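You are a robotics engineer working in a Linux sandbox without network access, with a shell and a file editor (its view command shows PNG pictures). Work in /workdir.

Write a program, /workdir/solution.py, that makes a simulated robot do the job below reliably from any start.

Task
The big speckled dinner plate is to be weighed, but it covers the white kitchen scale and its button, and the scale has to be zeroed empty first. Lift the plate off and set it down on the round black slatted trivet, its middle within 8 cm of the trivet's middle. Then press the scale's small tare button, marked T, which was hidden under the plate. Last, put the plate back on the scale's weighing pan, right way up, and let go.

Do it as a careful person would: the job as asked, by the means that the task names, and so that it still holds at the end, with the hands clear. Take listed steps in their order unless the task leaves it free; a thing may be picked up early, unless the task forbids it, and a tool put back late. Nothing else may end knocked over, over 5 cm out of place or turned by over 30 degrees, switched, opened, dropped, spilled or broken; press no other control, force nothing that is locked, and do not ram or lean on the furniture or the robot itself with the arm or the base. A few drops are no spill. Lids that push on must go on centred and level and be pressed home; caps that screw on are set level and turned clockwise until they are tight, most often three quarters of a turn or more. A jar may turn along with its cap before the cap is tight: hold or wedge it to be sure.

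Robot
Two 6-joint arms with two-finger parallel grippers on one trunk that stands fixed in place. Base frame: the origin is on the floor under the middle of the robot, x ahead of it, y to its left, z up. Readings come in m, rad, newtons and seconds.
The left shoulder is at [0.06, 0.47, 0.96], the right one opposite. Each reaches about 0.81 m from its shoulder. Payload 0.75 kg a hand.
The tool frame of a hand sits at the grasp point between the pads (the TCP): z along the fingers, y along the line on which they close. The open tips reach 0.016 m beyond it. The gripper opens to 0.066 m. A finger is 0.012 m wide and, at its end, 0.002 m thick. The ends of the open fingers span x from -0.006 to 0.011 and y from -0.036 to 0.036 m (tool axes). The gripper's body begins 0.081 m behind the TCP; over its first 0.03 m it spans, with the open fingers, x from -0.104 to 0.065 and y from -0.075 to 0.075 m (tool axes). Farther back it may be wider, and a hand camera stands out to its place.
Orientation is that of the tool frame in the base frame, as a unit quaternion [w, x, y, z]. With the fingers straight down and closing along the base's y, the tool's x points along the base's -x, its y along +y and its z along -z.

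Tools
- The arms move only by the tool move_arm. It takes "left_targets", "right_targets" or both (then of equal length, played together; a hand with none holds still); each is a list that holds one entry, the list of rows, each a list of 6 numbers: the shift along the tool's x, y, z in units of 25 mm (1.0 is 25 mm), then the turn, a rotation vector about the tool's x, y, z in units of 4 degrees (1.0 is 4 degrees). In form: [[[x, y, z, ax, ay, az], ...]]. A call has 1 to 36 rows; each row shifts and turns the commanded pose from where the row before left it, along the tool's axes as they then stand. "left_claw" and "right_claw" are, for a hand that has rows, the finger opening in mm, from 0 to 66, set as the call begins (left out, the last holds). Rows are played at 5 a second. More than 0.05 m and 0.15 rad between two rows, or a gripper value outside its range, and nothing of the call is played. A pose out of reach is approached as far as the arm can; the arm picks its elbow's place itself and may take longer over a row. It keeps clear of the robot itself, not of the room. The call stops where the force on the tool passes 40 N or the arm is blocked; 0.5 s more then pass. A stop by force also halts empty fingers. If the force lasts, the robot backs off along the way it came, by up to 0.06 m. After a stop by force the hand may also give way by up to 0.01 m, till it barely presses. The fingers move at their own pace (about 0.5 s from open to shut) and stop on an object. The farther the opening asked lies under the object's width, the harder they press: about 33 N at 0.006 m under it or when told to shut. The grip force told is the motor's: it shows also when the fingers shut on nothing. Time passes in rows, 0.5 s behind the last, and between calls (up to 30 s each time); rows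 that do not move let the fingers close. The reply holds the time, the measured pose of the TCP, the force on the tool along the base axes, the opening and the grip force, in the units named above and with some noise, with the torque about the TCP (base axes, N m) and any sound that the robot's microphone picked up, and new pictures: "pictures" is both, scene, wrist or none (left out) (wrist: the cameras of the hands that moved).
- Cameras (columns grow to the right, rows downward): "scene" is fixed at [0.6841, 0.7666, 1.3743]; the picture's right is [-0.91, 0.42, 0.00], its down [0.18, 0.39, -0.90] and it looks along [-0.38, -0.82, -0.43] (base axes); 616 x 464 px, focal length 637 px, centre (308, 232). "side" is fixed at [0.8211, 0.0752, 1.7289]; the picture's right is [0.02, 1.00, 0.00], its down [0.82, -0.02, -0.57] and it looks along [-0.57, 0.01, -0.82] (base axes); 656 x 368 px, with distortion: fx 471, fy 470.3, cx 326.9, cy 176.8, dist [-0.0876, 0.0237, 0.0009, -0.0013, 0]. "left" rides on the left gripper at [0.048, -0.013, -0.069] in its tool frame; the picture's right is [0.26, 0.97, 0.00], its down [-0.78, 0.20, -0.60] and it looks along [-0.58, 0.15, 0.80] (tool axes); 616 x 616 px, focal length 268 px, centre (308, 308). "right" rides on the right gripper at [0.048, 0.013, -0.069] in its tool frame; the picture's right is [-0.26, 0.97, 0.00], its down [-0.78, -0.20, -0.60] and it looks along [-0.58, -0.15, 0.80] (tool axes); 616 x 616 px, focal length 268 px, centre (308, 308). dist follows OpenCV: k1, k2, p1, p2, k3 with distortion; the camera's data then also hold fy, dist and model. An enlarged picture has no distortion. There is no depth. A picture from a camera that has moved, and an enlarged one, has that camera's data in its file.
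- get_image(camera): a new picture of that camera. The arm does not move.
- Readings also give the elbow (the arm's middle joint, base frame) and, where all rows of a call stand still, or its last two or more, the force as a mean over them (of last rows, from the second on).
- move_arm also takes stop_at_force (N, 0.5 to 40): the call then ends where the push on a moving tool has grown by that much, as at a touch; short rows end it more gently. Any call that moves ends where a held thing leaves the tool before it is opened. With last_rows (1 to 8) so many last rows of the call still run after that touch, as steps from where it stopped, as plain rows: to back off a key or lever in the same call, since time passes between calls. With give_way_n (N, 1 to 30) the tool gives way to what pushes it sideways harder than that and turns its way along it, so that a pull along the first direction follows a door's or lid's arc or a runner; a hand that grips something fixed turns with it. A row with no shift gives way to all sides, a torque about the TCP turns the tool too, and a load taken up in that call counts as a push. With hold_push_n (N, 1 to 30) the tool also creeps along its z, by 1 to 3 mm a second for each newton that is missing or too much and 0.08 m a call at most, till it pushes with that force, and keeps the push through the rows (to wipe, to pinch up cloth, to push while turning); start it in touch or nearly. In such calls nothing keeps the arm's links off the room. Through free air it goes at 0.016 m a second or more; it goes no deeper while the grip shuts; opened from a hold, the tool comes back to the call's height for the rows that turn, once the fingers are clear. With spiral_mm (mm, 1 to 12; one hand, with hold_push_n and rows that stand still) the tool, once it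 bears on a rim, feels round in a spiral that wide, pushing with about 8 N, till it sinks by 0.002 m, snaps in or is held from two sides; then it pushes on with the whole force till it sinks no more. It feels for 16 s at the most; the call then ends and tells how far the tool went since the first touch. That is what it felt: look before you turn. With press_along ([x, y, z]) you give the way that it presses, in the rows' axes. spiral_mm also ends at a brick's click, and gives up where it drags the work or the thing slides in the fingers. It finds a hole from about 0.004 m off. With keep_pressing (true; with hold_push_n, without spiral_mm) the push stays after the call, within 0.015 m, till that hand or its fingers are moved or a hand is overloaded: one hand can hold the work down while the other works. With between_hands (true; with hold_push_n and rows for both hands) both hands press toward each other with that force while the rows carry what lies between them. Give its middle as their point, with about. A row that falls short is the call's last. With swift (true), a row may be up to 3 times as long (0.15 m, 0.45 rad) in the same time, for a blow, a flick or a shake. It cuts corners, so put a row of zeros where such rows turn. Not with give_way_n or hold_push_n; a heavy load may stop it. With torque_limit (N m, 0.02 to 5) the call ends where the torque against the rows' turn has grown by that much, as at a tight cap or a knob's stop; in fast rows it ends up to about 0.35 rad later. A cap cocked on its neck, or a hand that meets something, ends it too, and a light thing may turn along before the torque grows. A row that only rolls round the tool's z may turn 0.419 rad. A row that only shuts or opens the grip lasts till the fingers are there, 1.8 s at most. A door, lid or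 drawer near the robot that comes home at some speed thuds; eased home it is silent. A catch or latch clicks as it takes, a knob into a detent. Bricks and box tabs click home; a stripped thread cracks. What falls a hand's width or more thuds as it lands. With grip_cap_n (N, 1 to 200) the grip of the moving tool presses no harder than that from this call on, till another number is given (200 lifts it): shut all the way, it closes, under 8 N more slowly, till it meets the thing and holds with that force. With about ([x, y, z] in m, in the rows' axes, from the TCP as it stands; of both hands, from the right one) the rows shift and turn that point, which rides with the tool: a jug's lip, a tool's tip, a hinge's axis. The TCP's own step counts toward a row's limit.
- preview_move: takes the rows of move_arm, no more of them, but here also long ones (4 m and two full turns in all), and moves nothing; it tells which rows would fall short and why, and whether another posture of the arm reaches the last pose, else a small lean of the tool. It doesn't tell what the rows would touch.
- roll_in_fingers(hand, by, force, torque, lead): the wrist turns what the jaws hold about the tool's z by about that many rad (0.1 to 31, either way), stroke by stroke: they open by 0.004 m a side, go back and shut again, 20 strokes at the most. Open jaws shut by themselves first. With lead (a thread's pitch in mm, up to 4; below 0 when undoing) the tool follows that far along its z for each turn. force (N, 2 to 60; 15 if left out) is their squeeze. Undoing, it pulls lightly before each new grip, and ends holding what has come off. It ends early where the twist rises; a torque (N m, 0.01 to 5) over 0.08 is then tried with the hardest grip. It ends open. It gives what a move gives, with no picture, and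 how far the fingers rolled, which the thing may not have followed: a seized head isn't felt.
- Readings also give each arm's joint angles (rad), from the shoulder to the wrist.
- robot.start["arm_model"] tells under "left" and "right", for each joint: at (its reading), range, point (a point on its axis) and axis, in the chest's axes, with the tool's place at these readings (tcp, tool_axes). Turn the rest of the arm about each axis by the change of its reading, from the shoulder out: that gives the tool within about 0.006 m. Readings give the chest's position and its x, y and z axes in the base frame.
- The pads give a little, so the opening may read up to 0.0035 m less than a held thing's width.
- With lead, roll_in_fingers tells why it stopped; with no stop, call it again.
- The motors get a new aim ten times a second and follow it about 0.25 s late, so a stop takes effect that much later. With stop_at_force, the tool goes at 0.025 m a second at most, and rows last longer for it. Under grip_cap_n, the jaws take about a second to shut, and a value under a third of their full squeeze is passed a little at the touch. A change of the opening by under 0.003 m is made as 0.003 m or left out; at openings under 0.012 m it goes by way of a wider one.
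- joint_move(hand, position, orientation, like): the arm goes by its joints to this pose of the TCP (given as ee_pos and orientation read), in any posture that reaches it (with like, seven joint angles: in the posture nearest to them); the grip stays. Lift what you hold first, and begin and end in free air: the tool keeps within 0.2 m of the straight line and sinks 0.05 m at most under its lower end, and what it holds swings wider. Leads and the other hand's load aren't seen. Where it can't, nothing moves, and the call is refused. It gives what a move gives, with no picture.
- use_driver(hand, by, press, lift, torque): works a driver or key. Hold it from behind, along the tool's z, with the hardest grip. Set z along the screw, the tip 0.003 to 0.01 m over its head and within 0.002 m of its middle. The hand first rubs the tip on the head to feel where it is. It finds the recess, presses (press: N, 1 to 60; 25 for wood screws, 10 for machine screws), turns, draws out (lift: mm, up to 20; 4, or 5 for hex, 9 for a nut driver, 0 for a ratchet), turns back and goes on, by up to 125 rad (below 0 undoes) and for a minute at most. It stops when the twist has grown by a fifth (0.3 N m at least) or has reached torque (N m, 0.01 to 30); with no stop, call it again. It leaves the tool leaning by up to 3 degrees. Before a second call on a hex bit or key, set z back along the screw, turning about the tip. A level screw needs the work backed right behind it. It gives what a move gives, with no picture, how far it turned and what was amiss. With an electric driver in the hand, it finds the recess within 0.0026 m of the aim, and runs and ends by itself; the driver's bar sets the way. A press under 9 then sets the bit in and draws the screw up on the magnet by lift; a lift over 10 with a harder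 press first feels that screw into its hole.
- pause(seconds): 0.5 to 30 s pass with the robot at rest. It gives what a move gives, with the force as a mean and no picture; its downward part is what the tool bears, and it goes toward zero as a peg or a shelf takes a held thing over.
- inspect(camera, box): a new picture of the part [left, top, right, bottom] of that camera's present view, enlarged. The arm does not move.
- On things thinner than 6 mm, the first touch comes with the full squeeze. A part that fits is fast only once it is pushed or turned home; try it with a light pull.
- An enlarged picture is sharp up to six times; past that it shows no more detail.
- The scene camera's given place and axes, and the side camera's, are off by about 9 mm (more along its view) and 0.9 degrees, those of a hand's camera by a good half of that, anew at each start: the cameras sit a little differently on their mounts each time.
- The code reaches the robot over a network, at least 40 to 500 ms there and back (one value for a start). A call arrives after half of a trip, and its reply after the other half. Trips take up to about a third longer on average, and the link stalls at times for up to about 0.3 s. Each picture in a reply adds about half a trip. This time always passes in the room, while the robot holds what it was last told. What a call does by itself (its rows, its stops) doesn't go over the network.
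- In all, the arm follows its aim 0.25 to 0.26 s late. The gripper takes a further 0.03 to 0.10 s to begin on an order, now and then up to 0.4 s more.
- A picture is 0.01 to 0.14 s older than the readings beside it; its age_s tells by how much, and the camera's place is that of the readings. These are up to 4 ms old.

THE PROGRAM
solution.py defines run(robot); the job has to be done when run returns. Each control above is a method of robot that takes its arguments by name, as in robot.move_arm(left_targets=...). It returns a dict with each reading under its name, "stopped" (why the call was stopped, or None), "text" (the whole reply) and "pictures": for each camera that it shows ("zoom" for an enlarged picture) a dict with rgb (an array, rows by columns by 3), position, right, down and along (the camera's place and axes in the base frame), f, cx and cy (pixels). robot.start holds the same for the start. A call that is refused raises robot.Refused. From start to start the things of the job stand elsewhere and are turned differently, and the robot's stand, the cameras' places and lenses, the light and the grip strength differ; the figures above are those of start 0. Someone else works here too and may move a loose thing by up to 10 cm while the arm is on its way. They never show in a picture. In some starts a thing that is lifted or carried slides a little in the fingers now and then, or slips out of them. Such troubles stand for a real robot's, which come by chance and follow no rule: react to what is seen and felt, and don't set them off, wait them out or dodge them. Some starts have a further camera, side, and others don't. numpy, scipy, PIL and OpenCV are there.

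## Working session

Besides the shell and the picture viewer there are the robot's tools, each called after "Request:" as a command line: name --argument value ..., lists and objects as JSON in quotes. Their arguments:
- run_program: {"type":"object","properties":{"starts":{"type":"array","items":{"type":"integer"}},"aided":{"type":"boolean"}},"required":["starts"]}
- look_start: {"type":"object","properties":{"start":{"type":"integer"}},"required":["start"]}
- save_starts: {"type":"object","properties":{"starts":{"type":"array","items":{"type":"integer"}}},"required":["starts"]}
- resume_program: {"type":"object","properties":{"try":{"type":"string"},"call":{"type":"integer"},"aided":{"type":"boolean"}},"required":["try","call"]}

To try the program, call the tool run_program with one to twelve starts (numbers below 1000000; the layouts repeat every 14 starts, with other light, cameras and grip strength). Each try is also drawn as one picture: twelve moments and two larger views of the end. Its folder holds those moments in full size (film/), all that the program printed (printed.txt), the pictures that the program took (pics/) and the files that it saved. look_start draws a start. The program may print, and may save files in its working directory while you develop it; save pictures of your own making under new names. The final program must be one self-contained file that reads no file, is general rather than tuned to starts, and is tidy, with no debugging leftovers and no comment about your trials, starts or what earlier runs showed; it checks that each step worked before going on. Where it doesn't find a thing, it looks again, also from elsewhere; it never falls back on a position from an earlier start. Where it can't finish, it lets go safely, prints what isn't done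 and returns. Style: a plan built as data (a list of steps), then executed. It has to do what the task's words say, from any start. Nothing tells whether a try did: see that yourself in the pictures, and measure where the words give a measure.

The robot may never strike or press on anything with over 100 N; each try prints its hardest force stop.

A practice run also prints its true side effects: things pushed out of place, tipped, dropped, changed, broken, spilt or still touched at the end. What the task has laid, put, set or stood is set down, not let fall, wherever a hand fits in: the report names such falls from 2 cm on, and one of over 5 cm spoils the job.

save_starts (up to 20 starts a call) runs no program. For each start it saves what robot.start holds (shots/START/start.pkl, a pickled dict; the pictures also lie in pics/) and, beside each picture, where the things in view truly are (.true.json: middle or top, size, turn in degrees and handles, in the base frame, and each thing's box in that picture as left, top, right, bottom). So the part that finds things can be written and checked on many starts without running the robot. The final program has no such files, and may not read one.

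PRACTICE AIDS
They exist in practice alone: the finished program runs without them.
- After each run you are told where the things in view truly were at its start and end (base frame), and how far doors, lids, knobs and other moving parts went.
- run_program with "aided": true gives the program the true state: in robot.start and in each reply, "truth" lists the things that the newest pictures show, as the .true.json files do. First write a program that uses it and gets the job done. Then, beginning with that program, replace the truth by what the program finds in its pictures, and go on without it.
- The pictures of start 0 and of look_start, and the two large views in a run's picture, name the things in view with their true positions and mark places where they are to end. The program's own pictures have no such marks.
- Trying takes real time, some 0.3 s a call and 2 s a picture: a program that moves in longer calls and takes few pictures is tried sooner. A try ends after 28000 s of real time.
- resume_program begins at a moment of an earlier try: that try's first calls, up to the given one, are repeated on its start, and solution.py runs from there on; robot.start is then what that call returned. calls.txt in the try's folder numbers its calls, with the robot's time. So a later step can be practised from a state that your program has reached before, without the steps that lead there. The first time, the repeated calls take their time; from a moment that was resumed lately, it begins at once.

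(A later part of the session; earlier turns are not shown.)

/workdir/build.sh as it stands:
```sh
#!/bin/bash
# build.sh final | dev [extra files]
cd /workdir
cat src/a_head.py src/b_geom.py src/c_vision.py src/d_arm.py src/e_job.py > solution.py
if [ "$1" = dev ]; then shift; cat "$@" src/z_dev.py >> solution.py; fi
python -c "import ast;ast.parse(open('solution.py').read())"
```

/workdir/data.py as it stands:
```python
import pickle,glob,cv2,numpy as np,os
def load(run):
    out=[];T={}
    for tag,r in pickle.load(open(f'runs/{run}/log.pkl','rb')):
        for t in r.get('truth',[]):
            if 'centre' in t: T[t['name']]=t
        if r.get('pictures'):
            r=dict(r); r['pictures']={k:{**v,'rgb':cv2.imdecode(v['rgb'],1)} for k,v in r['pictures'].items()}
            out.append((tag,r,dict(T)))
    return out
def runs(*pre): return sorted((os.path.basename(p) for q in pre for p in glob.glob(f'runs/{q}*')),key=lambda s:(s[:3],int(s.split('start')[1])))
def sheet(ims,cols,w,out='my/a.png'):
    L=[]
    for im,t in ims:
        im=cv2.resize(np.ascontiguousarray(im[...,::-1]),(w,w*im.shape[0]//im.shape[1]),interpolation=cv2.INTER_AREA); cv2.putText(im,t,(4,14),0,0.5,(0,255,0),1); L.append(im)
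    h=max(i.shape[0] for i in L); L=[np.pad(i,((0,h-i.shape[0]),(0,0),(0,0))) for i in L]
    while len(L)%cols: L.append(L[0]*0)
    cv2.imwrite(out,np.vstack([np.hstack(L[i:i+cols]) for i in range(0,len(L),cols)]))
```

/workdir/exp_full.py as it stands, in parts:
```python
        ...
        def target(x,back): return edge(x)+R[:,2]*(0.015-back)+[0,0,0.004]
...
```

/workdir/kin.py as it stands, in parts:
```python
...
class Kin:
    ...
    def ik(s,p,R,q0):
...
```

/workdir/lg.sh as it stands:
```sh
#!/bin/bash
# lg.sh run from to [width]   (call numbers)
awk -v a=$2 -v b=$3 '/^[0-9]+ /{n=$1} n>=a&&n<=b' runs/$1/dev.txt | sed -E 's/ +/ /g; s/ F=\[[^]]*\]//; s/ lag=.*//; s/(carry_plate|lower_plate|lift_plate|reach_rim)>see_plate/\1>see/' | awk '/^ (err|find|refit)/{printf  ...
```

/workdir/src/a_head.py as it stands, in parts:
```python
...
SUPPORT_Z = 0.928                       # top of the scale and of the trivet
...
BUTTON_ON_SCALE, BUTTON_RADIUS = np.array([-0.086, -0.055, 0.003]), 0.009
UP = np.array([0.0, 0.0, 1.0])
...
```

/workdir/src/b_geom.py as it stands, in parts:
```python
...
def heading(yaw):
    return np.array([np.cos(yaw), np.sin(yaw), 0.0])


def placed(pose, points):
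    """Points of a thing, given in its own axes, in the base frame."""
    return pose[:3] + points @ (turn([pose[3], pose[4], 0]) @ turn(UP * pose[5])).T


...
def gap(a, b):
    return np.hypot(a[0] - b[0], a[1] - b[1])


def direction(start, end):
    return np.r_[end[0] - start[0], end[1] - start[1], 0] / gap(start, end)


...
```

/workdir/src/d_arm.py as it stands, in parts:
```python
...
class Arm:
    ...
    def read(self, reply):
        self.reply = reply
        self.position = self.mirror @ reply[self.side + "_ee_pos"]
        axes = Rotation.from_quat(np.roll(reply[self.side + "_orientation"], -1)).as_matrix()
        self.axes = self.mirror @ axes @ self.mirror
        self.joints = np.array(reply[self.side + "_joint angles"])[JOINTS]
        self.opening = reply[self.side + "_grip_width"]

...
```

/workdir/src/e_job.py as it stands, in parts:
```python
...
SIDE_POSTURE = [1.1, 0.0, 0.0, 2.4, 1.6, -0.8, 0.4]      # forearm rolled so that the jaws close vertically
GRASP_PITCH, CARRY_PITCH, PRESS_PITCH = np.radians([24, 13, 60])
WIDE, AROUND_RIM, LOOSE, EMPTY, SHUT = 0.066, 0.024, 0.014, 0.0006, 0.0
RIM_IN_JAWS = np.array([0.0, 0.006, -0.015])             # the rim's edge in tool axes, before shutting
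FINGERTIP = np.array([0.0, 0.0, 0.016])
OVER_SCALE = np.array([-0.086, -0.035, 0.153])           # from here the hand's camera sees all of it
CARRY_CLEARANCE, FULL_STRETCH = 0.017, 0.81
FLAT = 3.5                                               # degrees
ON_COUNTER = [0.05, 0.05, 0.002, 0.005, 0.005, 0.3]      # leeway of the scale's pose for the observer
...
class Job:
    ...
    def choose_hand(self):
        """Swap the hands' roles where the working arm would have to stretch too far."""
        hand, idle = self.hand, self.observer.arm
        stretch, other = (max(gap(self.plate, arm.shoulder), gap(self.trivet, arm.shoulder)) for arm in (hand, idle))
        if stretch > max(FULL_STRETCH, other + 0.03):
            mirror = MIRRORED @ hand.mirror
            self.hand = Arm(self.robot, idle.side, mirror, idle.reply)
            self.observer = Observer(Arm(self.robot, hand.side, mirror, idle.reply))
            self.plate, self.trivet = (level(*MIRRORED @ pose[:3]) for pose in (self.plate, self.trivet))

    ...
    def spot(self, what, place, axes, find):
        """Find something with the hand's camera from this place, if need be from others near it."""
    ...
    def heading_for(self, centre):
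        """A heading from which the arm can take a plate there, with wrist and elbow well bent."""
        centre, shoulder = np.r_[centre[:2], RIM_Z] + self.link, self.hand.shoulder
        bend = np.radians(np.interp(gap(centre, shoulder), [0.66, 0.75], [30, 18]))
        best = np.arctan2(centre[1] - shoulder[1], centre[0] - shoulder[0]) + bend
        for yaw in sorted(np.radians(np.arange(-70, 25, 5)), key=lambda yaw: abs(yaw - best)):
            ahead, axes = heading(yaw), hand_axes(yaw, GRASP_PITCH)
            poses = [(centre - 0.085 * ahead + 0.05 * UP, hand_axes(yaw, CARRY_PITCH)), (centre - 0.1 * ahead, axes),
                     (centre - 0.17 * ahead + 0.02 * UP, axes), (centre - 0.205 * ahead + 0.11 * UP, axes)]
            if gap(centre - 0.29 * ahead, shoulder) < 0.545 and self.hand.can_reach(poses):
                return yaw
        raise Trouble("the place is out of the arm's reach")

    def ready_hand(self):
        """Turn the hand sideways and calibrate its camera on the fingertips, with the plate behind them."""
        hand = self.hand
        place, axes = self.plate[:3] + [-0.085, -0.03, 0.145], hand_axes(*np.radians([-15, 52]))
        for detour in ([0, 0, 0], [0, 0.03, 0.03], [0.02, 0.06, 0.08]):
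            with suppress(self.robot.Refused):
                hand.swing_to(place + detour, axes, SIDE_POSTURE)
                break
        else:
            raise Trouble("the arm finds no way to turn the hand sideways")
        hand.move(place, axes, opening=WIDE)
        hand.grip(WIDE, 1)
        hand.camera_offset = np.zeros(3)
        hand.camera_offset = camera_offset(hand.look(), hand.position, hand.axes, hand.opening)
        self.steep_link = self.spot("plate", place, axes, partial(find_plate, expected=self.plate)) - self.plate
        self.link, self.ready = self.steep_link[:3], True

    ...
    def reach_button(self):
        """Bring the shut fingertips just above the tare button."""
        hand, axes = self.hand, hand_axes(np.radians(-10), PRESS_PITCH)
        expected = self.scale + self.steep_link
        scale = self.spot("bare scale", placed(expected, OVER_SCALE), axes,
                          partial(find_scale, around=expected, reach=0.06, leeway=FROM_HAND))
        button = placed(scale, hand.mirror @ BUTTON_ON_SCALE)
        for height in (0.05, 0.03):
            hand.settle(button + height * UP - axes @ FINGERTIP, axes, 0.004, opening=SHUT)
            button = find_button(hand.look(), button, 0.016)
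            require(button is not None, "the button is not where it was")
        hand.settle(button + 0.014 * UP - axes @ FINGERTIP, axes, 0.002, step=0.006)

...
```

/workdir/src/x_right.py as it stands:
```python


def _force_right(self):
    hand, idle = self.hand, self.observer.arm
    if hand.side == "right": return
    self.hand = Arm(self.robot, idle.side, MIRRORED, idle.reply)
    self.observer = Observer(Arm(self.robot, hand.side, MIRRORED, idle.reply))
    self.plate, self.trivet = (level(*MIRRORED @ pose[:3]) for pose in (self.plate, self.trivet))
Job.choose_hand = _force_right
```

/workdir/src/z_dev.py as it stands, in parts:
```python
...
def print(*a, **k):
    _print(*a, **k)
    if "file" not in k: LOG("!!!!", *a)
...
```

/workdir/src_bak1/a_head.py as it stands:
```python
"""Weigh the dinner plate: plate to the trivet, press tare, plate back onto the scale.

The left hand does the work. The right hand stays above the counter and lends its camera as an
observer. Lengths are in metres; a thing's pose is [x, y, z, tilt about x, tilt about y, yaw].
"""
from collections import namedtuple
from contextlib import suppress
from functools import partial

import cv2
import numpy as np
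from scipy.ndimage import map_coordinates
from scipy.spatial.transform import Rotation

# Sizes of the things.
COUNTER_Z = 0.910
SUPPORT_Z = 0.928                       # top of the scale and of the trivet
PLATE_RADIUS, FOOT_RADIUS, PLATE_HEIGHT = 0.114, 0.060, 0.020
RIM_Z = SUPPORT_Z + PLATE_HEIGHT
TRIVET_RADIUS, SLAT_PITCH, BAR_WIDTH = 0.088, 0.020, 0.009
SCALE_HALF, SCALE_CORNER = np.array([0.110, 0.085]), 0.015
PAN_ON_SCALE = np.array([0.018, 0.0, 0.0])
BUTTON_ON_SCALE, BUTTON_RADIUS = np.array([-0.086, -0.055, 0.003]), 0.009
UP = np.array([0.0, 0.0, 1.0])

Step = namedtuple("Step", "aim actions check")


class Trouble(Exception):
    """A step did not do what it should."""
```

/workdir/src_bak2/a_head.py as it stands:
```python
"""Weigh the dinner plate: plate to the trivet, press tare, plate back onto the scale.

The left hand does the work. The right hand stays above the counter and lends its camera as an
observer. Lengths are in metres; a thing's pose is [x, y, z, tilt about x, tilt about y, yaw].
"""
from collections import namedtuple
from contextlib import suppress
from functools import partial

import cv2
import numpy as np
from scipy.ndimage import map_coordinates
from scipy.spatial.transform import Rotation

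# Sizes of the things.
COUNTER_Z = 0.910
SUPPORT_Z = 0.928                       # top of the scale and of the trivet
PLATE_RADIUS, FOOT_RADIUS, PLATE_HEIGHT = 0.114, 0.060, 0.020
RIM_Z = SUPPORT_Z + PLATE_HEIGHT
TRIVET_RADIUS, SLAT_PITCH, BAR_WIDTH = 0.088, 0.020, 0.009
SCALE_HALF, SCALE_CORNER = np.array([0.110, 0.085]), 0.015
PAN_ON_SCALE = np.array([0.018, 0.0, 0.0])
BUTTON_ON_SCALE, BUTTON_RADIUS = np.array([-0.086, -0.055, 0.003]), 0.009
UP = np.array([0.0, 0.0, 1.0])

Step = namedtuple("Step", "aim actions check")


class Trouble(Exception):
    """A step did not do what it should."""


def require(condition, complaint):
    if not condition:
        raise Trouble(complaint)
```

```bash
cd /workdir && cat kin.py; ./lg.sh 026_start6 1 22 190; python - <<'EOF'
import pickle,numpy as np
np.set_printoptions(precision=2,suppress=True,linewidth=200)
for run in ('025_start5004','025_start5001','025_start5002'):
    L=pickle.load(open(f'runs/{run}/log.pkl','rb'))
    print(run)
    for tag,q in L:
        if tag.startswith(('ready','reach_button')) and 'left_joint angles' in q and not q.get('pictures'): print('  ',q['n'],tag,np.array(q['left_joint angles']))
EOF
```

```text
import numpy as np
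from scipy.spatial.transform import Rotation as Rot
from scipy.optimize import least_squares
class Kin:
    def __init__(s, model, chest=(0,0,0.96)):
        s.at=np.array(model['at']); s.range=np.array(model['range']); s.pt=np.array(model['point'])+chest
        s.ax=np.array(model['axis']); s.tcp=np.array(model['tcp'])+chest
        s.R=Rot.from_matrix(np.array(model['tool_axes']).T).as_matrix()
    def fk(s,q,all=False):
        R=np.eye(3); t=np.zeros(3); pts=[]
        for i in range(7):
            pts.append(R@s.pt[i]+t)
            n=np.linalg.norm(s.ax[i])
            if n==0: continue
            Ri=Rot.from_rotvec(s.ax[i]/n*(q[i]-s.at[i])).as_matrix()
            t=t+R@(s.pt[i]-Ri@s.pt[i]); R=R@Ri
        if all: return R@s.tcp+t,R@s.R,pts
        return R@s.tcp+t,R@s.R
    def ik(s,p,R,q0):
        idx=[0,1,3,4,5,6]
        def res(x):
            q=np.zeros(7); q[idx]=x
            pp,RR=s.fk(q)
            return np.r_[pp-p,0.2*Rot.from_matrix(RR@R.T).as_rotvec()]
        lo,hi=s.range[idx].T
        r=least_squares(res,np.clip(np.array(q0)[idx],lo+1e-3,hi-1e-3),bounds=(lo,hi))
        q=np.zeros(7); q[idx]=r.x
        return q,np.linalg.norm(r.fun)
def side_R(yaw,pitch,yup):
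    z=np.array([np.cos(yaw)*np.cos(pitch),np.sin(yaw)*np.cos(pitch),-np.sin(pitch)])
    x=np.array([-np.sin(yaw),np.cos(yaw),0])*(1 if yup else -1)
    return np.c_[x,np.cross(z,x),z]
if __name__=='__main__':
    import pickle
    np.set_printoptions(precision=2,suppress=True,linewidth=200)
    d=pickle.load(open('shots/0/start.pkl','rb'))
    K=Kin(d['arm_model']['left'])
    for name,c in [('plate0',(0.449,0.255)),('plate4',(0.399,0.255)),('plate6',(0.399,0.055)),('plate3',(0.499,0.155)),('triv4',(0.356,0.033)),('triv6',(0.395,-0.168)),('triv12',(0.48,-0.214)),('triv0',(0.446,-0.076))]:
        for yaw in (0,-15,-30,-45):
            out=[]
            for yup in (1,0):
                R=side_R(np.radians(yaw),np.radians(20),yup)
                p=np.r_[np.array(c)-0.1*np.array([np.cos(np.radians(yaw)),np.sin(np.radians(yaw))]),0.943]
                best=[]
                for q0 in ([0.8,0,0,0.8,0.8,-0.8,0.8],[0.8,0,0,0.8,0.8,-0.8,-2.3],[0.8,0,0,0.8,-2.3,0.8,-2.3],[0.8,0,0,0.8,-2.3,0.8,0.8],[0.8,0,0,0.8,-0.8,-0.8,-0.8],[0.8,0,0,0.8,-0.8,-0.8,2.3]):
                    q,e=K.ik(p,R,q0)
                    if e<1e-3 and not any(np.allclose(q,b,atol=0.01) for b in best): best.append(q)
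                out.append(str([b[[0,1,3,4,5,6]].round(2).tolist() for b in best]))
            print(name,yaw,*out)

1 __init__ PIC right plate=([0.399, 0.055, 0.939], 0, -90.0) trivet=([0.395, -0.168, 0.919], 0, 14.0) scale=([0.421, 0.055, 0.919], 0, -90.0)
2 t=2.2 search r [0.3737, -0.1583, 1.235] w=0.0659 gf=0.0 
3 search PIC right find_discs -> [0.6837 0.1835 0.8955] [-0.4 -3.5 -0. ]
4 search PIC right find_trivet -> [ 0.3925 -0.16 0.928 ] [0. 0. 0.]
5 _force_right PIC left
6 t=5.7 post_observer l [0.3545, 0.2548, 1.2459] w=0.0659 gf=0.0 
7 post_observer PIC left find_discs -> [ 0.4032 -0.0496 0.9592] [ 1. -0.8 0. ]
8 t=10.7 ready_hand r [0.3151, 0.0574, 1.1132] w=0.0659 gf=0.1 
9 t=11.7 ready_hand r [0.3119, 0.0687, 1.1017] w=0.0659 gf=0.0 ['right hand out of reach, approached as far as the arm can: row 2 (row 2: the arm is stretched; short by 0.02 m and 0.017 rad)
10 t=12.5 ready_hand r [0.3119, 0.07, 1.0959] w=0.0659 gf=0.2 
!!!! While trying to find the plate and the trivet: the right arm stopped: the pose is out of reach
11 t=13.5 let_go>clear_hand r [0.3119, 0.07, 1.0957] w=0.0659 gf=0.0  err=[ 0. 0. -0.2] rot=[ 0.1 -0.1 -0.1]
12 t=14.3 let_go>clear_hand r [0.3119, 0.07, 1.0956] w=0.0659 gf=0.0 
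!!!! While trying to find the plate and the trivet: the hand is not ready
13 t=15.7 search l [0.3676, 0.1613, 1.2371] w=0.0659 gf=0.1 
14 search PIC left find_discs -> [ 0.3954 -0.0525 0.9483] [0.1 0.5 0. ]
15 search PIC left find_trivet -> [0.39 0.165 0.928] [0. 0. 0.]
16 t=18.0 post_observer l [0.3593, 0.241, 1.2431] w=0.0659 gf=0.1 
17 post_observer PIC left find_discs -> [ 0.4012 -0.0561 0.9474] [-0.1 -0.6 0. ]
18 t=19.3 ready_hand r [0.3123, 0.063, 1.0945] w=0.0659 gf=0.0 
19 t=20.2 ready_hand r [0.3124, 0.067, 1.1035] w=0.0659 gf=0.0 ['right hand out of reach, approached as far as the arm can: row 1 (row 1: the arm is stretched; short by 0.021 m and 0.0 rad)'
20 t=21.1 ready_hand r [0.3125, 0.0705, 1.0884] w=0.0659 gf=0.1 
!!!! While trying to find the plate and the trivet: the right arm stopped: the pose is out of reach
21 t=22.0 let_go>clear_hand r [0.3125, 0.0704, 1.0882] w=0.0659 gf=0.0  err=[ 0. 0.1 -0.2] rot=[0. 0. 0.]
22 t=22.8 let_go>clear_hand r [0.3126, 0.0704, 1.0881] w=0.0659 gf=0.0 
!!!! While trying to find the plate and the trivet: the hand is not ready

025_start5004
   6 ready_hand [ 1.25  0.28  0.    1.3   2.57 -1.25 -0.49]
   7 ready_hand [ 1.25  0.24  0.    1.29  2.57 -1.26 -0.51]
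   8 ready_hand [ 1.25  0.24  0.    1.28  2.57 -1.26 -0.51]
   10 ready_hand>spot [ 1.25  0.24  0.    1.28  2.57 -1.26 -0.5 ]
   59 reach_button>spot [ 1.19  0.34  0.    1.13  2.7  -1.38 -0.55]
   61 reach_button [ 1.22  0.41  0.    1.32  2.66 -1.18 -0.4 ]
   62 reach_button [ 1.22  0.41  0.    1.3   2.66 -1.19 -0.4 ]
   64 reach_button [ 1.22  0.43  0.    1.35  2.64 -1.13 -0.37]
   66 reach_button [ 1.22  0.44  0.    1.38  2.63 -1.09 -0.35]
025_start5001
   6 ready_hand [ 0.91  0.18  0.    1.43  2.7  -1.06 -0.81]
   7 ready_hand [ 0.91  0.14  0.    1.43  2.7  -1.07 -0.8 ]
   8 ready_hand [ 0.91  0.14  0.    1.42  2.7  -1.07 -0.8 ]
   10 ready_hand>spot [ 0.92  0.14  0.    1.42  2.7  -1.07 -0.81]
   56 reach_button>spot [ 0.86  0.26  0.    1.25  2.79 -1.24 -0.83]
   58 reach_button [ 0.89  0.31  0.    1.46  2.73 -1.01 -0.69]
   60 reach_button [ 0.91  0.34  0.    1.49  2.72 -0.96 -0.65]
   62 reach_button [ 0.91  0.35  0.    1.53  2.7  -0.91 -0.62]
025_start5002
   6 ready_hand [ 1.1  -0.39  0.    2.01  2.61 -1.12 -0.6 ]
   7 ready_hand [ 1.1  -0.41  0.    2.02  2.61 -1.12 -0.6 ]
   8 ready_hand [ 1.1  -0.41  0.    2.02  2.61 -1.12 -0.6 ]
   10 ready_hand>spot [ 1.1  -0.41  0.    2.01  2.61 -1.13 -0.6 ]
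   56 reach_button>spot [ 0.92 -0.23  0.    1.84  2.76 -1.16 -0.75]
   58 reach_button [ 0.98 -0.14  0.    2.05  2.67 -0.93 -0.54]
   60 reach_button [ 0.98 -0.12  0.    2.1   2.64 -0.85 -0.49]
   62 reach_button [ 0.97 -0.1   0.    2.13  2.62 -0.8  -0.47]
```

```bash
cd /workdir && cat > t22.py <<'EOF'
import pickle,numpy as np
from kin import Kin
exec(open('src/a_head.py').read()+open('src/b_geom.py').read())
np.set_printoptions(precision=2,suppress=True,linewidth=220)
K=Kin(pickle.load(open('shots/0/start.pkl','rb'))['arm_model']['left'])
shoulder=np.array([0.06,0.47,0.96])
def hand_axes(yaw, pitch):
    along = np.cos(pitch) * heading(yaw) - np.sin(pitch) * UP
    right = heading(yaw - np.pi / 2)
    return np.column_stack([right, np.cross(along, right), along])
def facing(target,in_view,yaw,pitch):
    yaw,pitch=np.radians([yaw,pitch])
    in_line=np.arctan2(target[1]-shoulder[1],target[0]-shoulder[0])+np.radians(22)
    for share in np.linspace(0,1,11):
        y,p=yaw+share*(in_line-yaw),pitch+share*(np.radians(45)-pitch)
        axes=hand_axes(y,p); place=target-axes@in_view
        d=np.linalg.norm(place-0.2*axes[:,2]-shoulder)
        if d<0.56: break
    q,e=K.ik(place,axes,[1.1,0,0,1.5,2.5,-1,-0.5])
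    return f'{np.degrees(y):4.0f}/{np.degrees(p):2.0f} d={d:.3f} j4={q[4]:.2f} j5={q[5]:.2f} {"" if e<1e-3 else "FAIL"}'
for flip,ys in ((1,(0.355,0.305,0.255,0.155,0.055,0.005,-0.045)),(-1,(0.045,-0.005,-0.055,-0.105,-0.155))):
  for y in ys:
    for x in (0.421,0.471,0.521,0.571):
        s=np.array([x,y,SUPPORT_Z]); plate=s+[-0.022,0,0.02]; b=s+BUTTON_ON_SCALE*[1,flip,1]
        print(flip,f'{x:.3f} {y:6.3f} gap {gap(plate,shoulder):.2f} |',facing(plate,np.array([-0.051,0.031,0.160]),-15,52),'|',facing(s,np.array([-0.049,0.008,0.172]),-10,60),'|',facing(b+0.05*UP,np.array([0,0,0.016]),-10,60))
EOF
python t22.py
```

```text
1 0.421  0.355 gap 0.36 |  -15/52 d=0.340 j4=2.83 j5=-1.01  |  -10/60 d=0.367 j4=2.89 j5=-1.10  |  -10/60 d=0.308 j4=2.78 j5=-0.83 
1 0.471  0.355 gap 0.41 |  -15/52 d=0.363 j4=2.92 j5=-0.93  |  -10/60 d=0.394 j4=2.94 j5=-1.05  |  -10/60 d=0.338 j4=2.84 j5=-0.78 
1 0.521  0.355 gap 0.45 |  -15/52 d=0.391 j4=2.99 j5=-0.88  |  -10/60 d=0.425 j4=2.99 j5=-1.03  |  -10/60 d=0.372 j4=2.90 j5=-0.76 
1 0.571  0.355 gap 0.50 |  -15/52 d=0.423 j4=3.05 j5=-0.86  |  -10/60 d=0.459 j4=3.02 j5=-1.03  |  -10/60 d=0.410 j4=2.95 j5=-0.76 
1 0.421  0.305 gap 0.38 |  -15/52 d=0.360 j4=2.72 j5=-1.04  |  -10/60 d=0.388 j4=2.81 j5=-1.13  |  -10/60 d=0.335 j4=2.71 j5=-0.87 
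1 0.471  0.305 gap 0.42 |  -15/52 d=0.381 j4=2.80 j5=-0.95  |  -10/60 d=0.413 j4=2.87 j5=-1.08  |  -10/60 d=0.363 j4=2.77 j5=-0.82 
1 0.521  0.305 gap 0.47 |  -15/52 d=0.408 j4=2.88 j5=-0.90  |  -10/60 d=0.443 j4=2.91 j5=-1.06  |  -10/60 d=0.395 j4=2.82 j5=-0.80 
1 0.571  0.305 gap 0.52 |  -15/52 d=0.439 j4=2.94 j5=-0.89  |  -10/60 d=0.475 j4=2.95 j5=-1.07  |  -10/60 d=0.430 j4=2.88 j5=-0.81 
1 0.421  0.255 gap 0.40 |  -15/52 d=0.385 j4=2.65 j5=-1.06  |  -10/60 d=0.414 j4=2.76 j5=-1.16  |  -10/60 d=0.367 j4=2.67 j5=-0.91 
1 0.471  0.255 gap 0.44 |  -15/52 d=0.405 j4=2.72 j5=-0.99  |  -10/60 d=0.438 j4=2.81 j5=-1.12  |  -10/60 d=0.393 j4=2.72 j5=-0.87 
1 0.521  0.255 gap 0.49 |  -15/52 d=0.431 j4=2.79 j5=-0.94  |  -10/60 d=0.465 j4=2.86 j5=-1.10  |  -10/60 d=0.423 j4=2.77 j5=-0.86 
1 0.571  0.255 gap 0.53 |  -15/52 d=0.460 j4=2.85 j5=-0.93  |  -10/60 d=0.497 j4=2.90 j5=-1.12  |  -10/60 d=0.456 j4=2.83 j5=-0.87 
1 0.421  0.155 gap 0.46 |  -15/52 d=0.448 j4=2.58 j5=-1.14  |  -10/60 d=0.477 j4=2.71 j5=-1.25  |  -10/60 d=0.442 j4=2.65 j5=-1.03 
1 0.471  0.155 gap 0.50 |  -15/52 d=0.466 j4=2.64 j5=-1.09  |  -10/60 d=0.498 j4=2.75 j5=-1.23  |  -10/60 d=0.463 j4=2.69 j5=-1.01 
1 0.521  0.155 gap 0.54 |  -15/52 d=0.488 j4=2.69 j5=-1.06  |  -10/60 d=0.523 j4=2.79 j5=-1.24  |  -10/60 d=0.489 j4=2.73 j5=-1.01 
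1 0.571  0.155 gap 0.58 |  -15/52 d=0.514 j4=2.75 j5=-1.06  |  -10/60 d=0.551 j4=2.83 j5=-1.27  |  -10/60 d=0.518 j4=2.78 j5=-1.03 
1 0.421  0.055 gap 0.54 |  -15/52 d=0.523 j4=2.57 j5=-1.27  |  -10/60 d=0.552 j4=2.70 j5=-1.42  |  -10/60 d=0.525 j4=2.66 j5=-1.20 
1 0.471  0.055 gap 0.57 |  -15/52 d=0.538 j4=2.61 j5=-1.25  |  -11/58 d=0.559 j4=2.71 j5=-1.37  |  -10/60 d=0.543 j4=2.69 j5=-1.21 
1 0.521  0.055 gap 0.60 |  -15/52 d=0.557 j4=2.66 j5=-1.25  |  -14/54 d=0.551 j4=2.68 j5=-1.22  |  -12/58 d=0.558 j4=2.71 j5=-1.18 
1 0.571  0.055 gap 0.64 |  -17/48 d=0.558 j4=2.66 j5=-1.14  |  -14/51 d=0.558 j4=2.67 j5=-1.15  |  -18/52 d=0.558 j4=2.70 j5=-1.02 
1 0.421  0.005 gap 0.58 |  -17/51 d=0.556 j4=2.57 j5=-1.33  |  -16/55 d=0.555 j4=2.64 j5=-1.34  |  -16/57 d=0.552 j4=2.64 j5=-1.21 
1 0.471  0.005 gap 0.61 |  -19/50 d=0.557 j4=2.60 j5=-1.24  |  -18/52 d=0.550 j4=2.63 j5=-1.22  |  -20/54 d=0.554 j4=2.65 j5=-1.10 
1 0.521  0.005 gap 0.64 |  -21/48 d=0.558 j4=2.62 j5=-1.15  |  -19/50 d=0.550 j4=2.62 j5=-1.12  |  -26/50 d=0.554 j4=2.65 j5=-0.95 
1 0.571  0.005 gap 0.67 |  -22/45 d=0.563 j4=2.63 j5=-1.07  |  -19/46 d=0.557 j4=2.61 j5=-1.05  |  -29/45 d=0.561 j4=2.67 j5=-0.83 
1 0.421 -0.045 gap 0.62 |  -27/48 d=0.551 j4=2.57 j5=-1.18  |  -24/51 d=0.553 j4=2.60 j5=-1.21  |  -29/51 d=0.560 j4=2.62 j5=-1.05 
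1 0.471 -0.045 gap 0.65 |  -28/46 d=0.554 j4=2.60 j5=-1.11  |  -24/50 d=0.560 j4=2.61 j5=-1.17  |  -35/46 d=0.554 j4=2.65 j5=-0.86 
1 0.521 -0.045 gap 0.68 |  -28/45 d=0.564 j4=2.63 j5=-1.07  |  -25/46 d=0.559 j4=2.61 j5=-1.06  |  -35/45 d=0.571 j4=2.69 j5=-0.86 
1 0.571 -0.045 gap 0.71 |  -24/45 d=0.593 j4=2.67 j5=-1.19  |  -23/45 d=0.576 j4=2.63 j5=-1.06  |  -31/45 d=0.598 j4=2.74 j5=-1.01 
-1 0.421  0.045 gap 0.54 |  -15/52 d=0.531 j4=2.57 j5=-1.29  |  -10/60 d=0.560 j4=2.70 j5=-1.44  |  -10/60 d=0.442 j4=2.65 j5=-1.03 
-1 0.471  0.045 gap 0.58 |  -15/52 d=0.546 j4=2.61 j5=-1.27  |  -13/57 d=0.556 j4=2.69 j5=-1.33  |  -10/60 d=0.463 j4=2.69 j5=-1.01 
-1 0.521  0.045 gap 0.61 |  -16/51 d=0.559 j4=2.65 j5=-1.24  |  -14/54 d=0.557 j4=2.68 j5=-1.24  |  -10/60 d=0.489 j4=2.73 j5=-1.01 
-1 0.571  0.045 gap 0.65 |  -17/48 d=0.559 j4=2.65 j5=-1.13  |  -15/50 d=0.554 j4=2.65 j5=-1.11  |  -10/60 d=0.518 j4=2.78 j5=-1.03 
-1 0.421 -0.005 gap 0.58 |  -18/51 d=0.555 j4=2.57 j5=-1.31  |  -18/54 d=0.550 j4=2.62 j5=-1.29  |  -10/60 d=0.482 j4=2.65 j5=-1.11 
-1 0.471 -0.005 gap 0.61 |  -20/49 d=0.557 j4=2.60 j5=-1.22  |  -19/52 d=0.557 j4=2.64 j5=-1.24  |  -10/60 d=0.502 j4=2.69 j5=-1.09 
-1 0.521 -0.005 gap 0.65 |  -22/47 d=0.559 j4=2.62 j5=-1.13  |  -20/50 d=0.557 j4=2.63 j5=-1.14  |  -10/60 d=0.526 j4=2.73 j5=-1.11 
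-1 0.571 -0.005 gap 0.68 |  -22/45 d=0.569 j4=2.63 j5=-1.08  |  -21/45 d=0.551 j4=2.59 j5=-0.99  |  -10/60 d=0.553 j4=2.77 j5=-1.15 
-1 0.421 -0.055 gap 0.62 |  -27/48 d=0.559 j4=2.57 j5=-1.20  |  -26/50 d=0.545 j4=2.58 j5=-1.15  |  -10/60 d=0.525 j4=2.66 j5=-1.20 
-1 0.471 -0.055 gap 0.65 |  -30/46 d=0.553 j4=2.60 j5=-1.08  |  -26/48 d=0.553 j4=2.60 j5=-1.10  |  -10/60 d=0.543 j4=2.69 j5=-1.21 
-1 0.521 -0.055 gap 0.68 |  -28/45 d=0.571 j4=2.64 j5=-1.09  |  -27/45 d=0.552 j4=2.59 j5=-1.00  |  -12/58 d=0.558 j4=2.71 j5=-1.18 
-1 0.571 -0.055 gap 0.72 |  -25/45 d=0.599 j4=2.68 j5=-1.24  |  -24/45 d=0.582 j4=2.64 j5=-1.09  |  -18/52 d=0.558 j4=2.70 j5=-1.02 
-1 0.421 -0.105 gap 0.67 |  -37/45 d=0.557 j4=2.62 j5=-1.05  |  -33/46 d=0.551 j4=2.58 j5=-1.05  |  -16/57 d=0.552 j4=2.64 j5=-1.21 
-1 0.471 -0.105 gap 0.69 |  -34/45 d=0.579 j4=2.65 j5=-1.12  |  -32/45 d=0.559 j4=2.60 j5=-1.01  |  -20/54 d=0.554 j4=2.65 j5=-1.10 
-1 0.521 -0.105 gap 0.72 |  -31/45 d=0.605 j4=2.69 j5=-1.31  |  -29/45 d=0.586 j4=2.64 j5=-1.11  |  -26/50 d=0.554 j4=2.65 j5=-0.95 
-1 0.571 -0.105 gap 0.75 |  -28/45 d=0.632 j4=2.71 j5=-1.27 FAIL |  -26/45 d=0.614 j4=2.69 j5=-1.29 FAIL |  -29/45 d=0.561 j4=2.67 j5=-0.83 
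-1 0.421 -0.155 gap 0.71 |  -40/45 d=0.594 j4=2.67 j5=-1.19  |  -38/45 d=0.572 j4=2.62 j5=-1.05  |  -29/51 d=0.560 j4=2.62 j5=-1.05 
-1 0.471 -0.155 gap 0.74 |  -36/45 d=0.616 j4=2.70 j5=-1.33 FAIL |  -35/45 d=0.596 j4=2.66 j5=-1.16  |  -35/46 d=0.554 j4=2.65 j5=-0.86 
-1 0.521 -0.155 gap 0.76 |  -33/45 d=0.640 j4=2.71 j5=-1.24 FAIL |  -32/45 d=0.621 j4=2.70 j5=-1.27 FAIL |  -35/45 d=0.571 j4=2.69 j5=-0.86 
-1 0.571 -0.155 gap 0.79 |  -30/45 d=0.667 j4=2.72 j5=-1.15 FAIL |  -29/45 d=0.649 j4=2.70 j5=-1.17 FAIL |  -31/45 d=0.598 j4=2.74 j5=-1.01 
```

```bash
cd /workdir && cat > ed.py <<'EOF'
def edit(p, *pairs):
    s=open(p).read()
    for old,new in pairs:
        assert s.count(old)==1,(p,old,s.count(old))
        s=s.replace(old,new)
    open(p,'w').write(s)
EOF
python - <<'EOF'
from ed import edit
edit('src/b_geom.py',
('''def direction(start, end):
    return np.r_[end[0] - start[0], end[1] - start[1], 0] / gap(start, end)
''','''def bearing(start, end):
    return np.arctan2(end[1] - start[1], end[0] - start[0])


def direction(start, end):
    return heading(bearing(start, end))
'''))
edit('src/e_job.py',
('''GRASP_PITCH, CARRY_PITCH, PRESS_PITCH = np.radians([24, 13, 60])
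''','''GRASP_PITCH, CARRY_PITCH = np.radians([24, 13])
'''),
('''FINGERTIP = np.array([0.0, 0.0, 0.016])
OVER_SCALE = np.array([-0.086, -0.035, 0.153])           # from here the hand's camera sees all of it
CARRY_CLEARANCE, FULL_STRETCH = 0.017, 0.81
''','''FINGERTIP, WRIST = np.array([0.0, 0.0, 0.016]), np.array([0.0, 0.0, -0.2])
CARRY_CLEARANCE = 0.017
ARM_REACH, WRIST_REACH = 0.81, 0.56

# Stances with the fingers steeply down: where the target lies in tool axes, heading and pitch in degrees.
OVER_PLATE = np.array([-0.051, 0.031, 0.160]), -15, 52
OVER_SCALE = np.array([-0.049, 0.008, 0.172]), -10, 60
OVER_BUTTON = np.array([0.0, 0.025, 0.059]), -10, 60
'''),
('''        if stretch > max(FULL_STRETCH, other + 0.03):''','''        if stretch > max(ARM_REACH, other + 0.1):'''),
('''        best = np.arctan2(centre[1] - shoulder[1], centre[0] - shoulder[0]) + bend
''','''        best = bearing(shoulder, centre) + bend
'''),
('''    def ready_hand(self):''','''    def stance(self, target, in_tool, yaw, pitch):
        """The hand's pose over the target. For a far one it turns in line with the arm and flattens."""
        shoulder = self.hand.shoulder
        in_line = np.degrees(bearing(shoulder, target)) + 10
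        for angles in np.linspace([yaw, pitch], [in_line, 45], 11):
            axes = hand_axes(*np.radians(angles))
            place = target[:3] - axes @ in_tool
            if np.linalg.norm(place + axes @ WRIST - shoulder) < WRIST_REACH:
                break
        return place, axes

    def ready_hand(self):'''),
('''self.plate[:3] + [-0.085, -0.03, 0.145], hand_axes(*np.radians([-15, 52]))''','''self.stance(self.plate, *OVER_PLATE)'''),
('''        hand, axes = self.hand, hand_axes(np.radians(-10), PRESS_PITCH)
        expected = self.scale + self.steep_link
        scale = self.spot("bare scale", placed(expected, OVER_SCALE), axes,
''','''        hand, expected = self.hand, self.scale + self.steep_link
        scale = self.spot("bare scale", *self.stance(expected, *OVER_SCALE),
'''),
('''        button = placed(scale, hand.mirror @ BUTTON_ON_SCALE)
''','''        button = placed(scale, hand.mirror @ BUTTON_ON_SCALE)
        _, axes = self.stance(button, *OVER_BUTTON)
'''))
EOF
./build.sh dev src/x_right.py
```

```text
(no output)
```

Request:
run_program --starts '[6,20,3,9]' --aided true

```text
start 6: the program ran to its end; ended at 123 s after 127 calls; force stops 0; side effects: none; picture: runs/027_start6/film.png
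truly, at the start (base frame, m): dinner plate middle [0.399, 0.055, 0.939], turned -90.0 degrees; trivet top [0.395, -0.168, 0.928], turned 14.0 degrees; kitchen scale pan top [0.439, 0.055, 0.928], turned -90.0 degrees; trivet middle [0.395, -0.168, 0.919], turned 14.0 degrees; kitchen scale middle [0.421, 0.055, 0.919], turned -90.0 degrees; sauce bowl middle [0.615, -0.115, 0.944], turned -90.0 degrees; serving plate middle [0.63, 0.125, 0.92], turned -90.0 degrees
truly, at the end (base frame, m): dinner plate middle [0.438, 0.053, 0.939], turned -91.0 degrees; trivet top [0.395, -0.168, 0.928], turned 14.0 degrees; kitchen scale tare button middle [0.335, 0.0, 0.929], slid to -0.0 (shut 0.0, open 0.002); kitchen scale pan top [0.439, 0.055, 0.928], turned -90.0 degrees; kitchen scale middle [0.421, 0.055, 0.919], turned -90.0 degrees; trivet middle [0.395, -0.168, 0.919], turned 14.0 degrees; sauce bowl middle [0.615, -0.115, 0.944], turned -90.0 degrees; serving plate middle [0.63, 0.125, 0.92], turned -90.0 degrees; garlic bulb middle [0.6, 0.435, 0.947], turned -70.0 degrees
truly, parts that move: kitchen scale tare button slides from 0 (shut) to 2 (open) mm: -0 at the start, -0 to 2 on the way, -0 at the end; right pan cupboard door turns from 0 (shut) to 108 (open) degrees: 0 at the start, 0 to 0 on the way, 0 at the end; top drawer unit drawer slides from 0 (shut) to 475 (open) mm: 0 at the start, 0 to 0 on the way, 0 at the end; second drawer unit drawer slides from 0 (shut) to 475 (open) mm: 0 at the start, 0 to 0 on the way, 0 at the end
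Done: the plate is back on the zeroed scale.

start 20: the program ran to its end; ended at 113 s after 123 calls; force stops 0; side effects: none; picture: runs/027_start20/film.png
truly, at the start (base frame, m): dinner plate middle [0.399, 0.055, 0.939], turned -90.0 degrees; trivet top [0.395, -0.168, 0.928], turned 14.0 degrees; kitchen scale pan top [0.439, 0.055, 0.928], turned -90.0 degrees; trivet middle [0.395, -0.168, 0.919], turned 14.0 degrees; kitchen scale middle [0.421, 0.055, 0.919], turned -90.0 degrees; sauce bowl middle [0.615, -0.115, 0.944], turned -90.0 degrees; serving plate middle [0.63, 0.125, 0.92], turned -90.0 degrees
truly, at the end (base frame, m): dinner plate middle [0.434, 0.056, 0.939], turned -91.0 degrees; trivet top [0.395, -0.168, 0.928], turned 14.0 degrees; kitchen scale tare button middle [0.335, 0.0, 0.929], slid to -0.0 (shut 0.0, open 0.002); kitchen scale pan top [0.439, 0.055, 0.928], turned -90.0 degrees; kitchen scale middle [0.421, 0.055, 0.919], turned -90.0 degrees; trivet middle [0.395, -0.168, 0.919], turned 14.0 degrees; sauce bowl middle [0.615, -0.115, 0.944], turned -90.0 degrees; serving plate middle [0.63, 0.125, 0.92], turned -90.0 degrees; garlic bulb middle [0.6, 0.435, 0.947], turned -70.0 degrees
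truly, parts that move: kitchen scale tare button slides from 0 (shut) to 2 (open) mm: -0 at the start, -0 to 2 on the way, -0 at the end; right pan cupboard door turns from 0 (shut) to 108 (open) degrees: 0 at the start, 0 to 0 on the way, 0 at the end; top drawer unit drawer slides from 0 (shut) to 475 (open) mm: 0 at the start, 0 to 0 on the way, 0 at the end; second drawer unit drawer slides from 0 (shut) to 475 (open) mm: 0 at the start, 0 to 0 on the way, 0 at the end
Done: the plate is back on the zeroed scale.

start 3: the program ran to its end; ended at 70 s after 69 calls; force stops 0; side effects: none; picture: runs/027_start3/film.png
truly, at the start (base frame, m): dinner plate middle [0.499, 0.155, 0.939], turned -90.0 degrees; trivet top [0.481, -0.085, 0.928], turned -122.0 degrees; kitchen scale pan top [0.539, 0.155, 0.928], turned -90.0 degrees; trivet middle [0.481, -0.085, 0.919], turned -122.0 degrees; kitchen scale middle [0.521, 0.155, 0.919], turned -90.0 degrees
truly, at the end (base frame, m): dinner plate middle [0.499, 0.155, 0.939], turned -90.0 degrees; trivet top [0.481, -0.085, 0.928], turned -122.0 degrees; kitchen scale pan top [0.539, 0.155, 0.928], turned -90.0 degrees; kitchen scale middle [0.521, 0.155, 0.919], turned -90.0 degrees; trivet middle [0.481, -0.085, 0.919], turned -122.0 degrees; sauce bowl middle [0.715, -0.015, 0.944], turned -90.0 degrees; serving plate middle [0.73, 0.225, 0.92], turned -90.0 degrees
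While trying to find the plate and the trivet: the right arm stopped: the pose is out of reach
While trying to find the plate and the trivet: the hand is not ready
While trying to find the plate and the trivet: the right arm stopped: the pose is out of reach
While trying to find the plate and the trivet: the hand is not ready
While trying to find the plate and the trivet: the right arm stopped: the pose is out of reach
While trying to find the plate and the trivet: the hand is not ready
While trying to find the plate and the trivet: the right arm stopped: the pose is out of reach
While trying to find the plate and the trivet: the hand is not ready
While trying to find the plate and the trivet: the right arm stopped: the pose is out of reach
While trying to find the plate and the trivet: the hand is not ready
Not done: find the plate and the trivet; set the plate down on the trivet; press the tare button; put the plate back on the pan

start 9: the program ran to its end; ended at 33 s after 85 calls; force stops 0; side effects: none; picture: runs/027_start9/film.png
truly, at the start (base frame, m): dinner plate middle [0.399, 0.205, 0.939], turned -90.0 degrees; trivet top [0.377, -0.042, 0.928], turned 127.0 degrees; kitchen scale pan top [0.439, 0.205, 0.928], turned -90.0 degrees; kitchen scale middle [0.421, 0.205, 0.919], turned -90.0 degrees; serving plate middle [0.63, 0.275, 0.92], turned -90.0 degrees; igniter button middle [0.49, -0.707, 0.951], slid to -0.0 (shut 0.0, open 0.006); chilli seed bowl middle [0.59, -0.5, 0.929], turned -90.0 degrees; front left burner knob middle [0.472, -0.772, 0.954], turned to 0.0 degrees (shut 0.0, open 170.0); tablespoon middle [0.575, -0.335, 0.919], turned 82.0 degrees; teaspoon middle [0.64, 0.445, 0.917], turned -10.0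 degrees; trivet middle [0.377, -0.042, 0.919], turned 127.0 degrees; garlic bulb middle [0.6, 0.585, 0.947], turned -70.0 degrees; steel skimmer middle [0.558, -0.815, 1.103], turned -142.0 degrees; sauce bowl middle [0.615, 0.035, 0.944], turned -90.0 degrees; steel kadai middle [0.622, -0.76, 1.076], turned -89.0 degrees
truly, at the end (base frame, m): dinner plate middle [0.399, 0.205, 0.939], turned -90.0 degrees; trivet top [0.377, -0.042, 0.928], turned 127.0 degrees; kitchen scale pan top [0.439, 0.205, 0.928], turned -90.0 degrees; kitchen scale middle [0.421, 0.205, 0.919], turned -90.0 degrees; trivet middle [0.377, -0.042, 0.919], turned 127.0 degrees; sauce bowl middle [0.615, 0.035, 0.944], turned -90.0 degrees; serving plate middle [0.63, 0.275, 0.92], turned -90.0 degrees; garlic bulb middle [0.6, 0.585, 0.947], turned -70.0 degrees; teaspoon middle [0.64, 0.445, 0.917], turned -10.0 degrees
truly, parts that move: igniter button slides from 0 (shut) to 6 (open) mm: -0 at the start, -0 to -0 on the way, -0 at the end; front left burner knob turns from 0 (shut) to 170 (open) degrees: 0 at the start, 0 to 0 on the way, 0 at the end
While trying to set the plate down on the trivet: the place is out of the arm's reach
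While trying to set the plate down on the trivet: the plate is not at its place
While trying to set the plate down on the trivet: the place is out of the arm's reach
While trying to set the plate down on the trivet: the plate is not at its place
While trying to set the plate down on the trivet: the place is out of the arm's reach
While trying to set the plate down on the trivet: the plate is not at its place
While trying to set the plate down on the trivet: the place is out of the arm's reach
While trying to set the plate down on the trivet: the plate is not at its place
While trying to set the plate down on the trivet: the place is out of the arm's reach
While trying to set the plate down on the trivet: the plate is not at its place
Not done: set the plate down on the trivet; press the tare button; put the plate back on the pan
```

```bash
cd /workdir && python rep.py 027 | cut -c1-300; ./lg.sh 027_start9 1 26 200; python - <<'EOF'
import pickle
L=pickle.load(open('/workdir/runs/027_start9/log.pkl','rb'))
for tag,q in L[:30]:
    if 'heading_for' in tag: print(q['n'],q['text'][:400].replace('\n',' | '))
EOF
```

```text
027_start3 n=64 gf=0 tilt=0 z=0.939 !While trying to find the plate and the trivet: the right arm stopped: the pose is out !While trying to find the plate and the trivet: the hand is not ready !While trying to find the plate and the trivet: the right arm stopped: the pose is out !While trying to fin
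027_start6 n=127 gf=22 tilt=15 z=0.971 
027_start9 n=85 gf=0 tilt=0 z=0.939 !While trying to set the plate down on the trivet: the place is out of the arm's reach !While trying to set the plate down on the trivet: the plate is not at its place !While trying to set the plate down on the trivet: the place is out of the arm's reach !While tr
027_start20 n=123 gf=30 tilt=8 z=0.978 

1 __init__ PIC right plate=([0.399, 0.205, 0.939], 0, -90.0) scale=([0.421, 0.205, 0.919], 0, -90.0) trivet=([0.377, -0.042, 0.919], 0, 127.0)
2 t=3.0 search r [0.3687, -0.1558, 1.2348] w=0.0659 gf=0.0 
3 search PIC right find_discs -> [0.4161 0.2042 0.9524] [ 1.3 -0.4 -0. ]
4 search PIC right find_trivet -> [ 0.3775 -0.0475 0.928 ] [0. 0. 0.]
5 _force_right PIC left
6 t=6.5 post_observer l [0.3564, 0.3791, 1.2454] w=0.0659 gf=0.1 
7 post_observer PIC left find_discs -> [ 0.3934 -0.1922 0.9733] [ 3.7 -0.3 0. ]
8 t=8.8 ready_hand r [0.2959, 0.1661, 1.0706] w=0.0659 gf=0.0 
9 t=9.8 ready_hand r [0.297, 0.1699, 1.0635] w=0.0659 gf=0.0  err=[ 0. -1.3 -19.6] rot=[1.4 0.5 0. ]
10 t=10.6 ready_hand r [0.2971, 0.1699, 1.0647] w=0.0659 gf=0.0 
11 ready_hand PIC right
 camera_offset -> [-0.0094 -0.0048 -0.0038]
12 t=12.4 ready_hand>spot r [0.2965, 0.1673, 1.0711] w=0.0659 gf=0.2  err=[ -0.5 1.3 -12. ] rot=[1.3 0.3 0.1]
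13 t=13.4 ready_hand>spot r [0.2963, 0.1663, 1.0682] w=0.0659 gf=0.2  err=[ -0.7 2.3 -14.9] rot=[1.9 0.5 0.1]
14 t=14.6 ready_hand>spot r [0.2964, 0.1648, 1.0789] w=0.0659 gf=0.1  err=[-0.6 3.8 -4.2] rot=[ 1.1 0.4 -0.4]
15 ready_hand>spot PIC right find_discs -> [ 0.396 -0.2078 0.9509] [-2.1 0.5 0. ]
16 see_trivet PIC left find_trivet -> [0.3725 0.0325 0.928 ] [0. 0. 0.]
17 reach_rim>see PIC left find_discs -> [ 0.3921 -0.2124 0.9481] [0. 0.1 0. ]
18 reach_rim>heading_for PREVIEW right hand would fall short: row 1, 2, 3, 4 (row 1: joint 6 at its end (1 is at the should
19 reach_rim>heading_for PREVIEW right hand would fall short: row 1, 2, 3, 4 (row 1: joint 6 at its end (1 is at the should
20 reach_rim>heading_for PREVIEW right hand would fall short: row 1, 2, 3, 4 (row 1: joint 6 at its end (1 is at the should
21 reach_rim>heading_for PREVIEW right hand would fall short: row 1, 2, 3, 4 (row 1: joint 6 at its end (1 is at the should
22 reach_rim>heading_for PREVIEW right hand would fall short: row 1, 2, 3, 4 (row 1: joint 6 at its end (1 is at the should
23 reach_rim>heading_for PREVIEW right hand would fall short: row 1, 2, 3, 4 (row 1: joint 6 at its end (1 is at the should
24 reach_rim>heading_for PREVIEW right hand would fall short: row 1, 2, 3, 4 (row 1: joint 6 at its end (1 is at the should
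25 reach_rim>heading_for PREVIEW right hand would fall short: row 1, 2, 3, 4 (row 1: the arm can't take that pose from this
26 reach_rim>heading_for PREVIEW right hand would fall short: row 1, 2 (row 1: the arm can't take that pose from this postu
!!!! While trying to set the plate down on the trivet: the place is out of the arm's reach

18 right hand would fall short: row 1, 2, 3, 4 (row 1: joint 6 at its end (1 is at the shoulder); short by 0.023 m and 0.14 rad; another posture of the arm reaches the last pose)
19 right hand would fall short: row 1, 2, 3, 4 (row 1: joint 6 at its end (1 is at the shoulder); short by 0.024 m and 0.14 rad; another posture of the arm reaches the last pose)
20 right hand would fall short: row 1, 2, 3, 4 (row 1: joint 6 at its end (1 is at the shoulder); short by 0.022 m and 0.14 rad; another posture of the arm reaches the last pose)
21 right hand would fall short: row 1, 2, 3, 4 (row 1: joint 6 at its end (1 is at the shoulder); short by 0.025 m and 0.122 rad; another posture of the arm reaches the last pose)
22 right hand would fall short: row 1, 2, 3, 4 (row 1: joint 6 at its end (1 is at the shoulder); short by 0.021 m and 0.14 rad; another posture of the arm reaches the last pose)
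23 right hand would fall short: row 1, 2, 3, 4 (row 1: joint 6 at its end (1 is at the shoulder); short by 0.025 m and 0.122 rad; another posture of the arm reaches the last pose)
24 right hand would fall short: row 1, 2, 3, 4 (row 1: joint 6 at its end (1 is at the shoulder); short by 0.019 m and 0.14 rad; another posture of the arm reaches the last pose)
25 right hand would fall short: row 1, 2, 3, 4 (row 1: the arm can't take that pose from this posture; short by 0.028 m and 0.14 rad; another posture of the arm reaches the last pose)
26 right hand would fall short: row 1, 2 (row 1: the arm can't take that pose from this posture; short by 0.033 m and 0.175 rad; another posture of the arm reaches the last pose)
```

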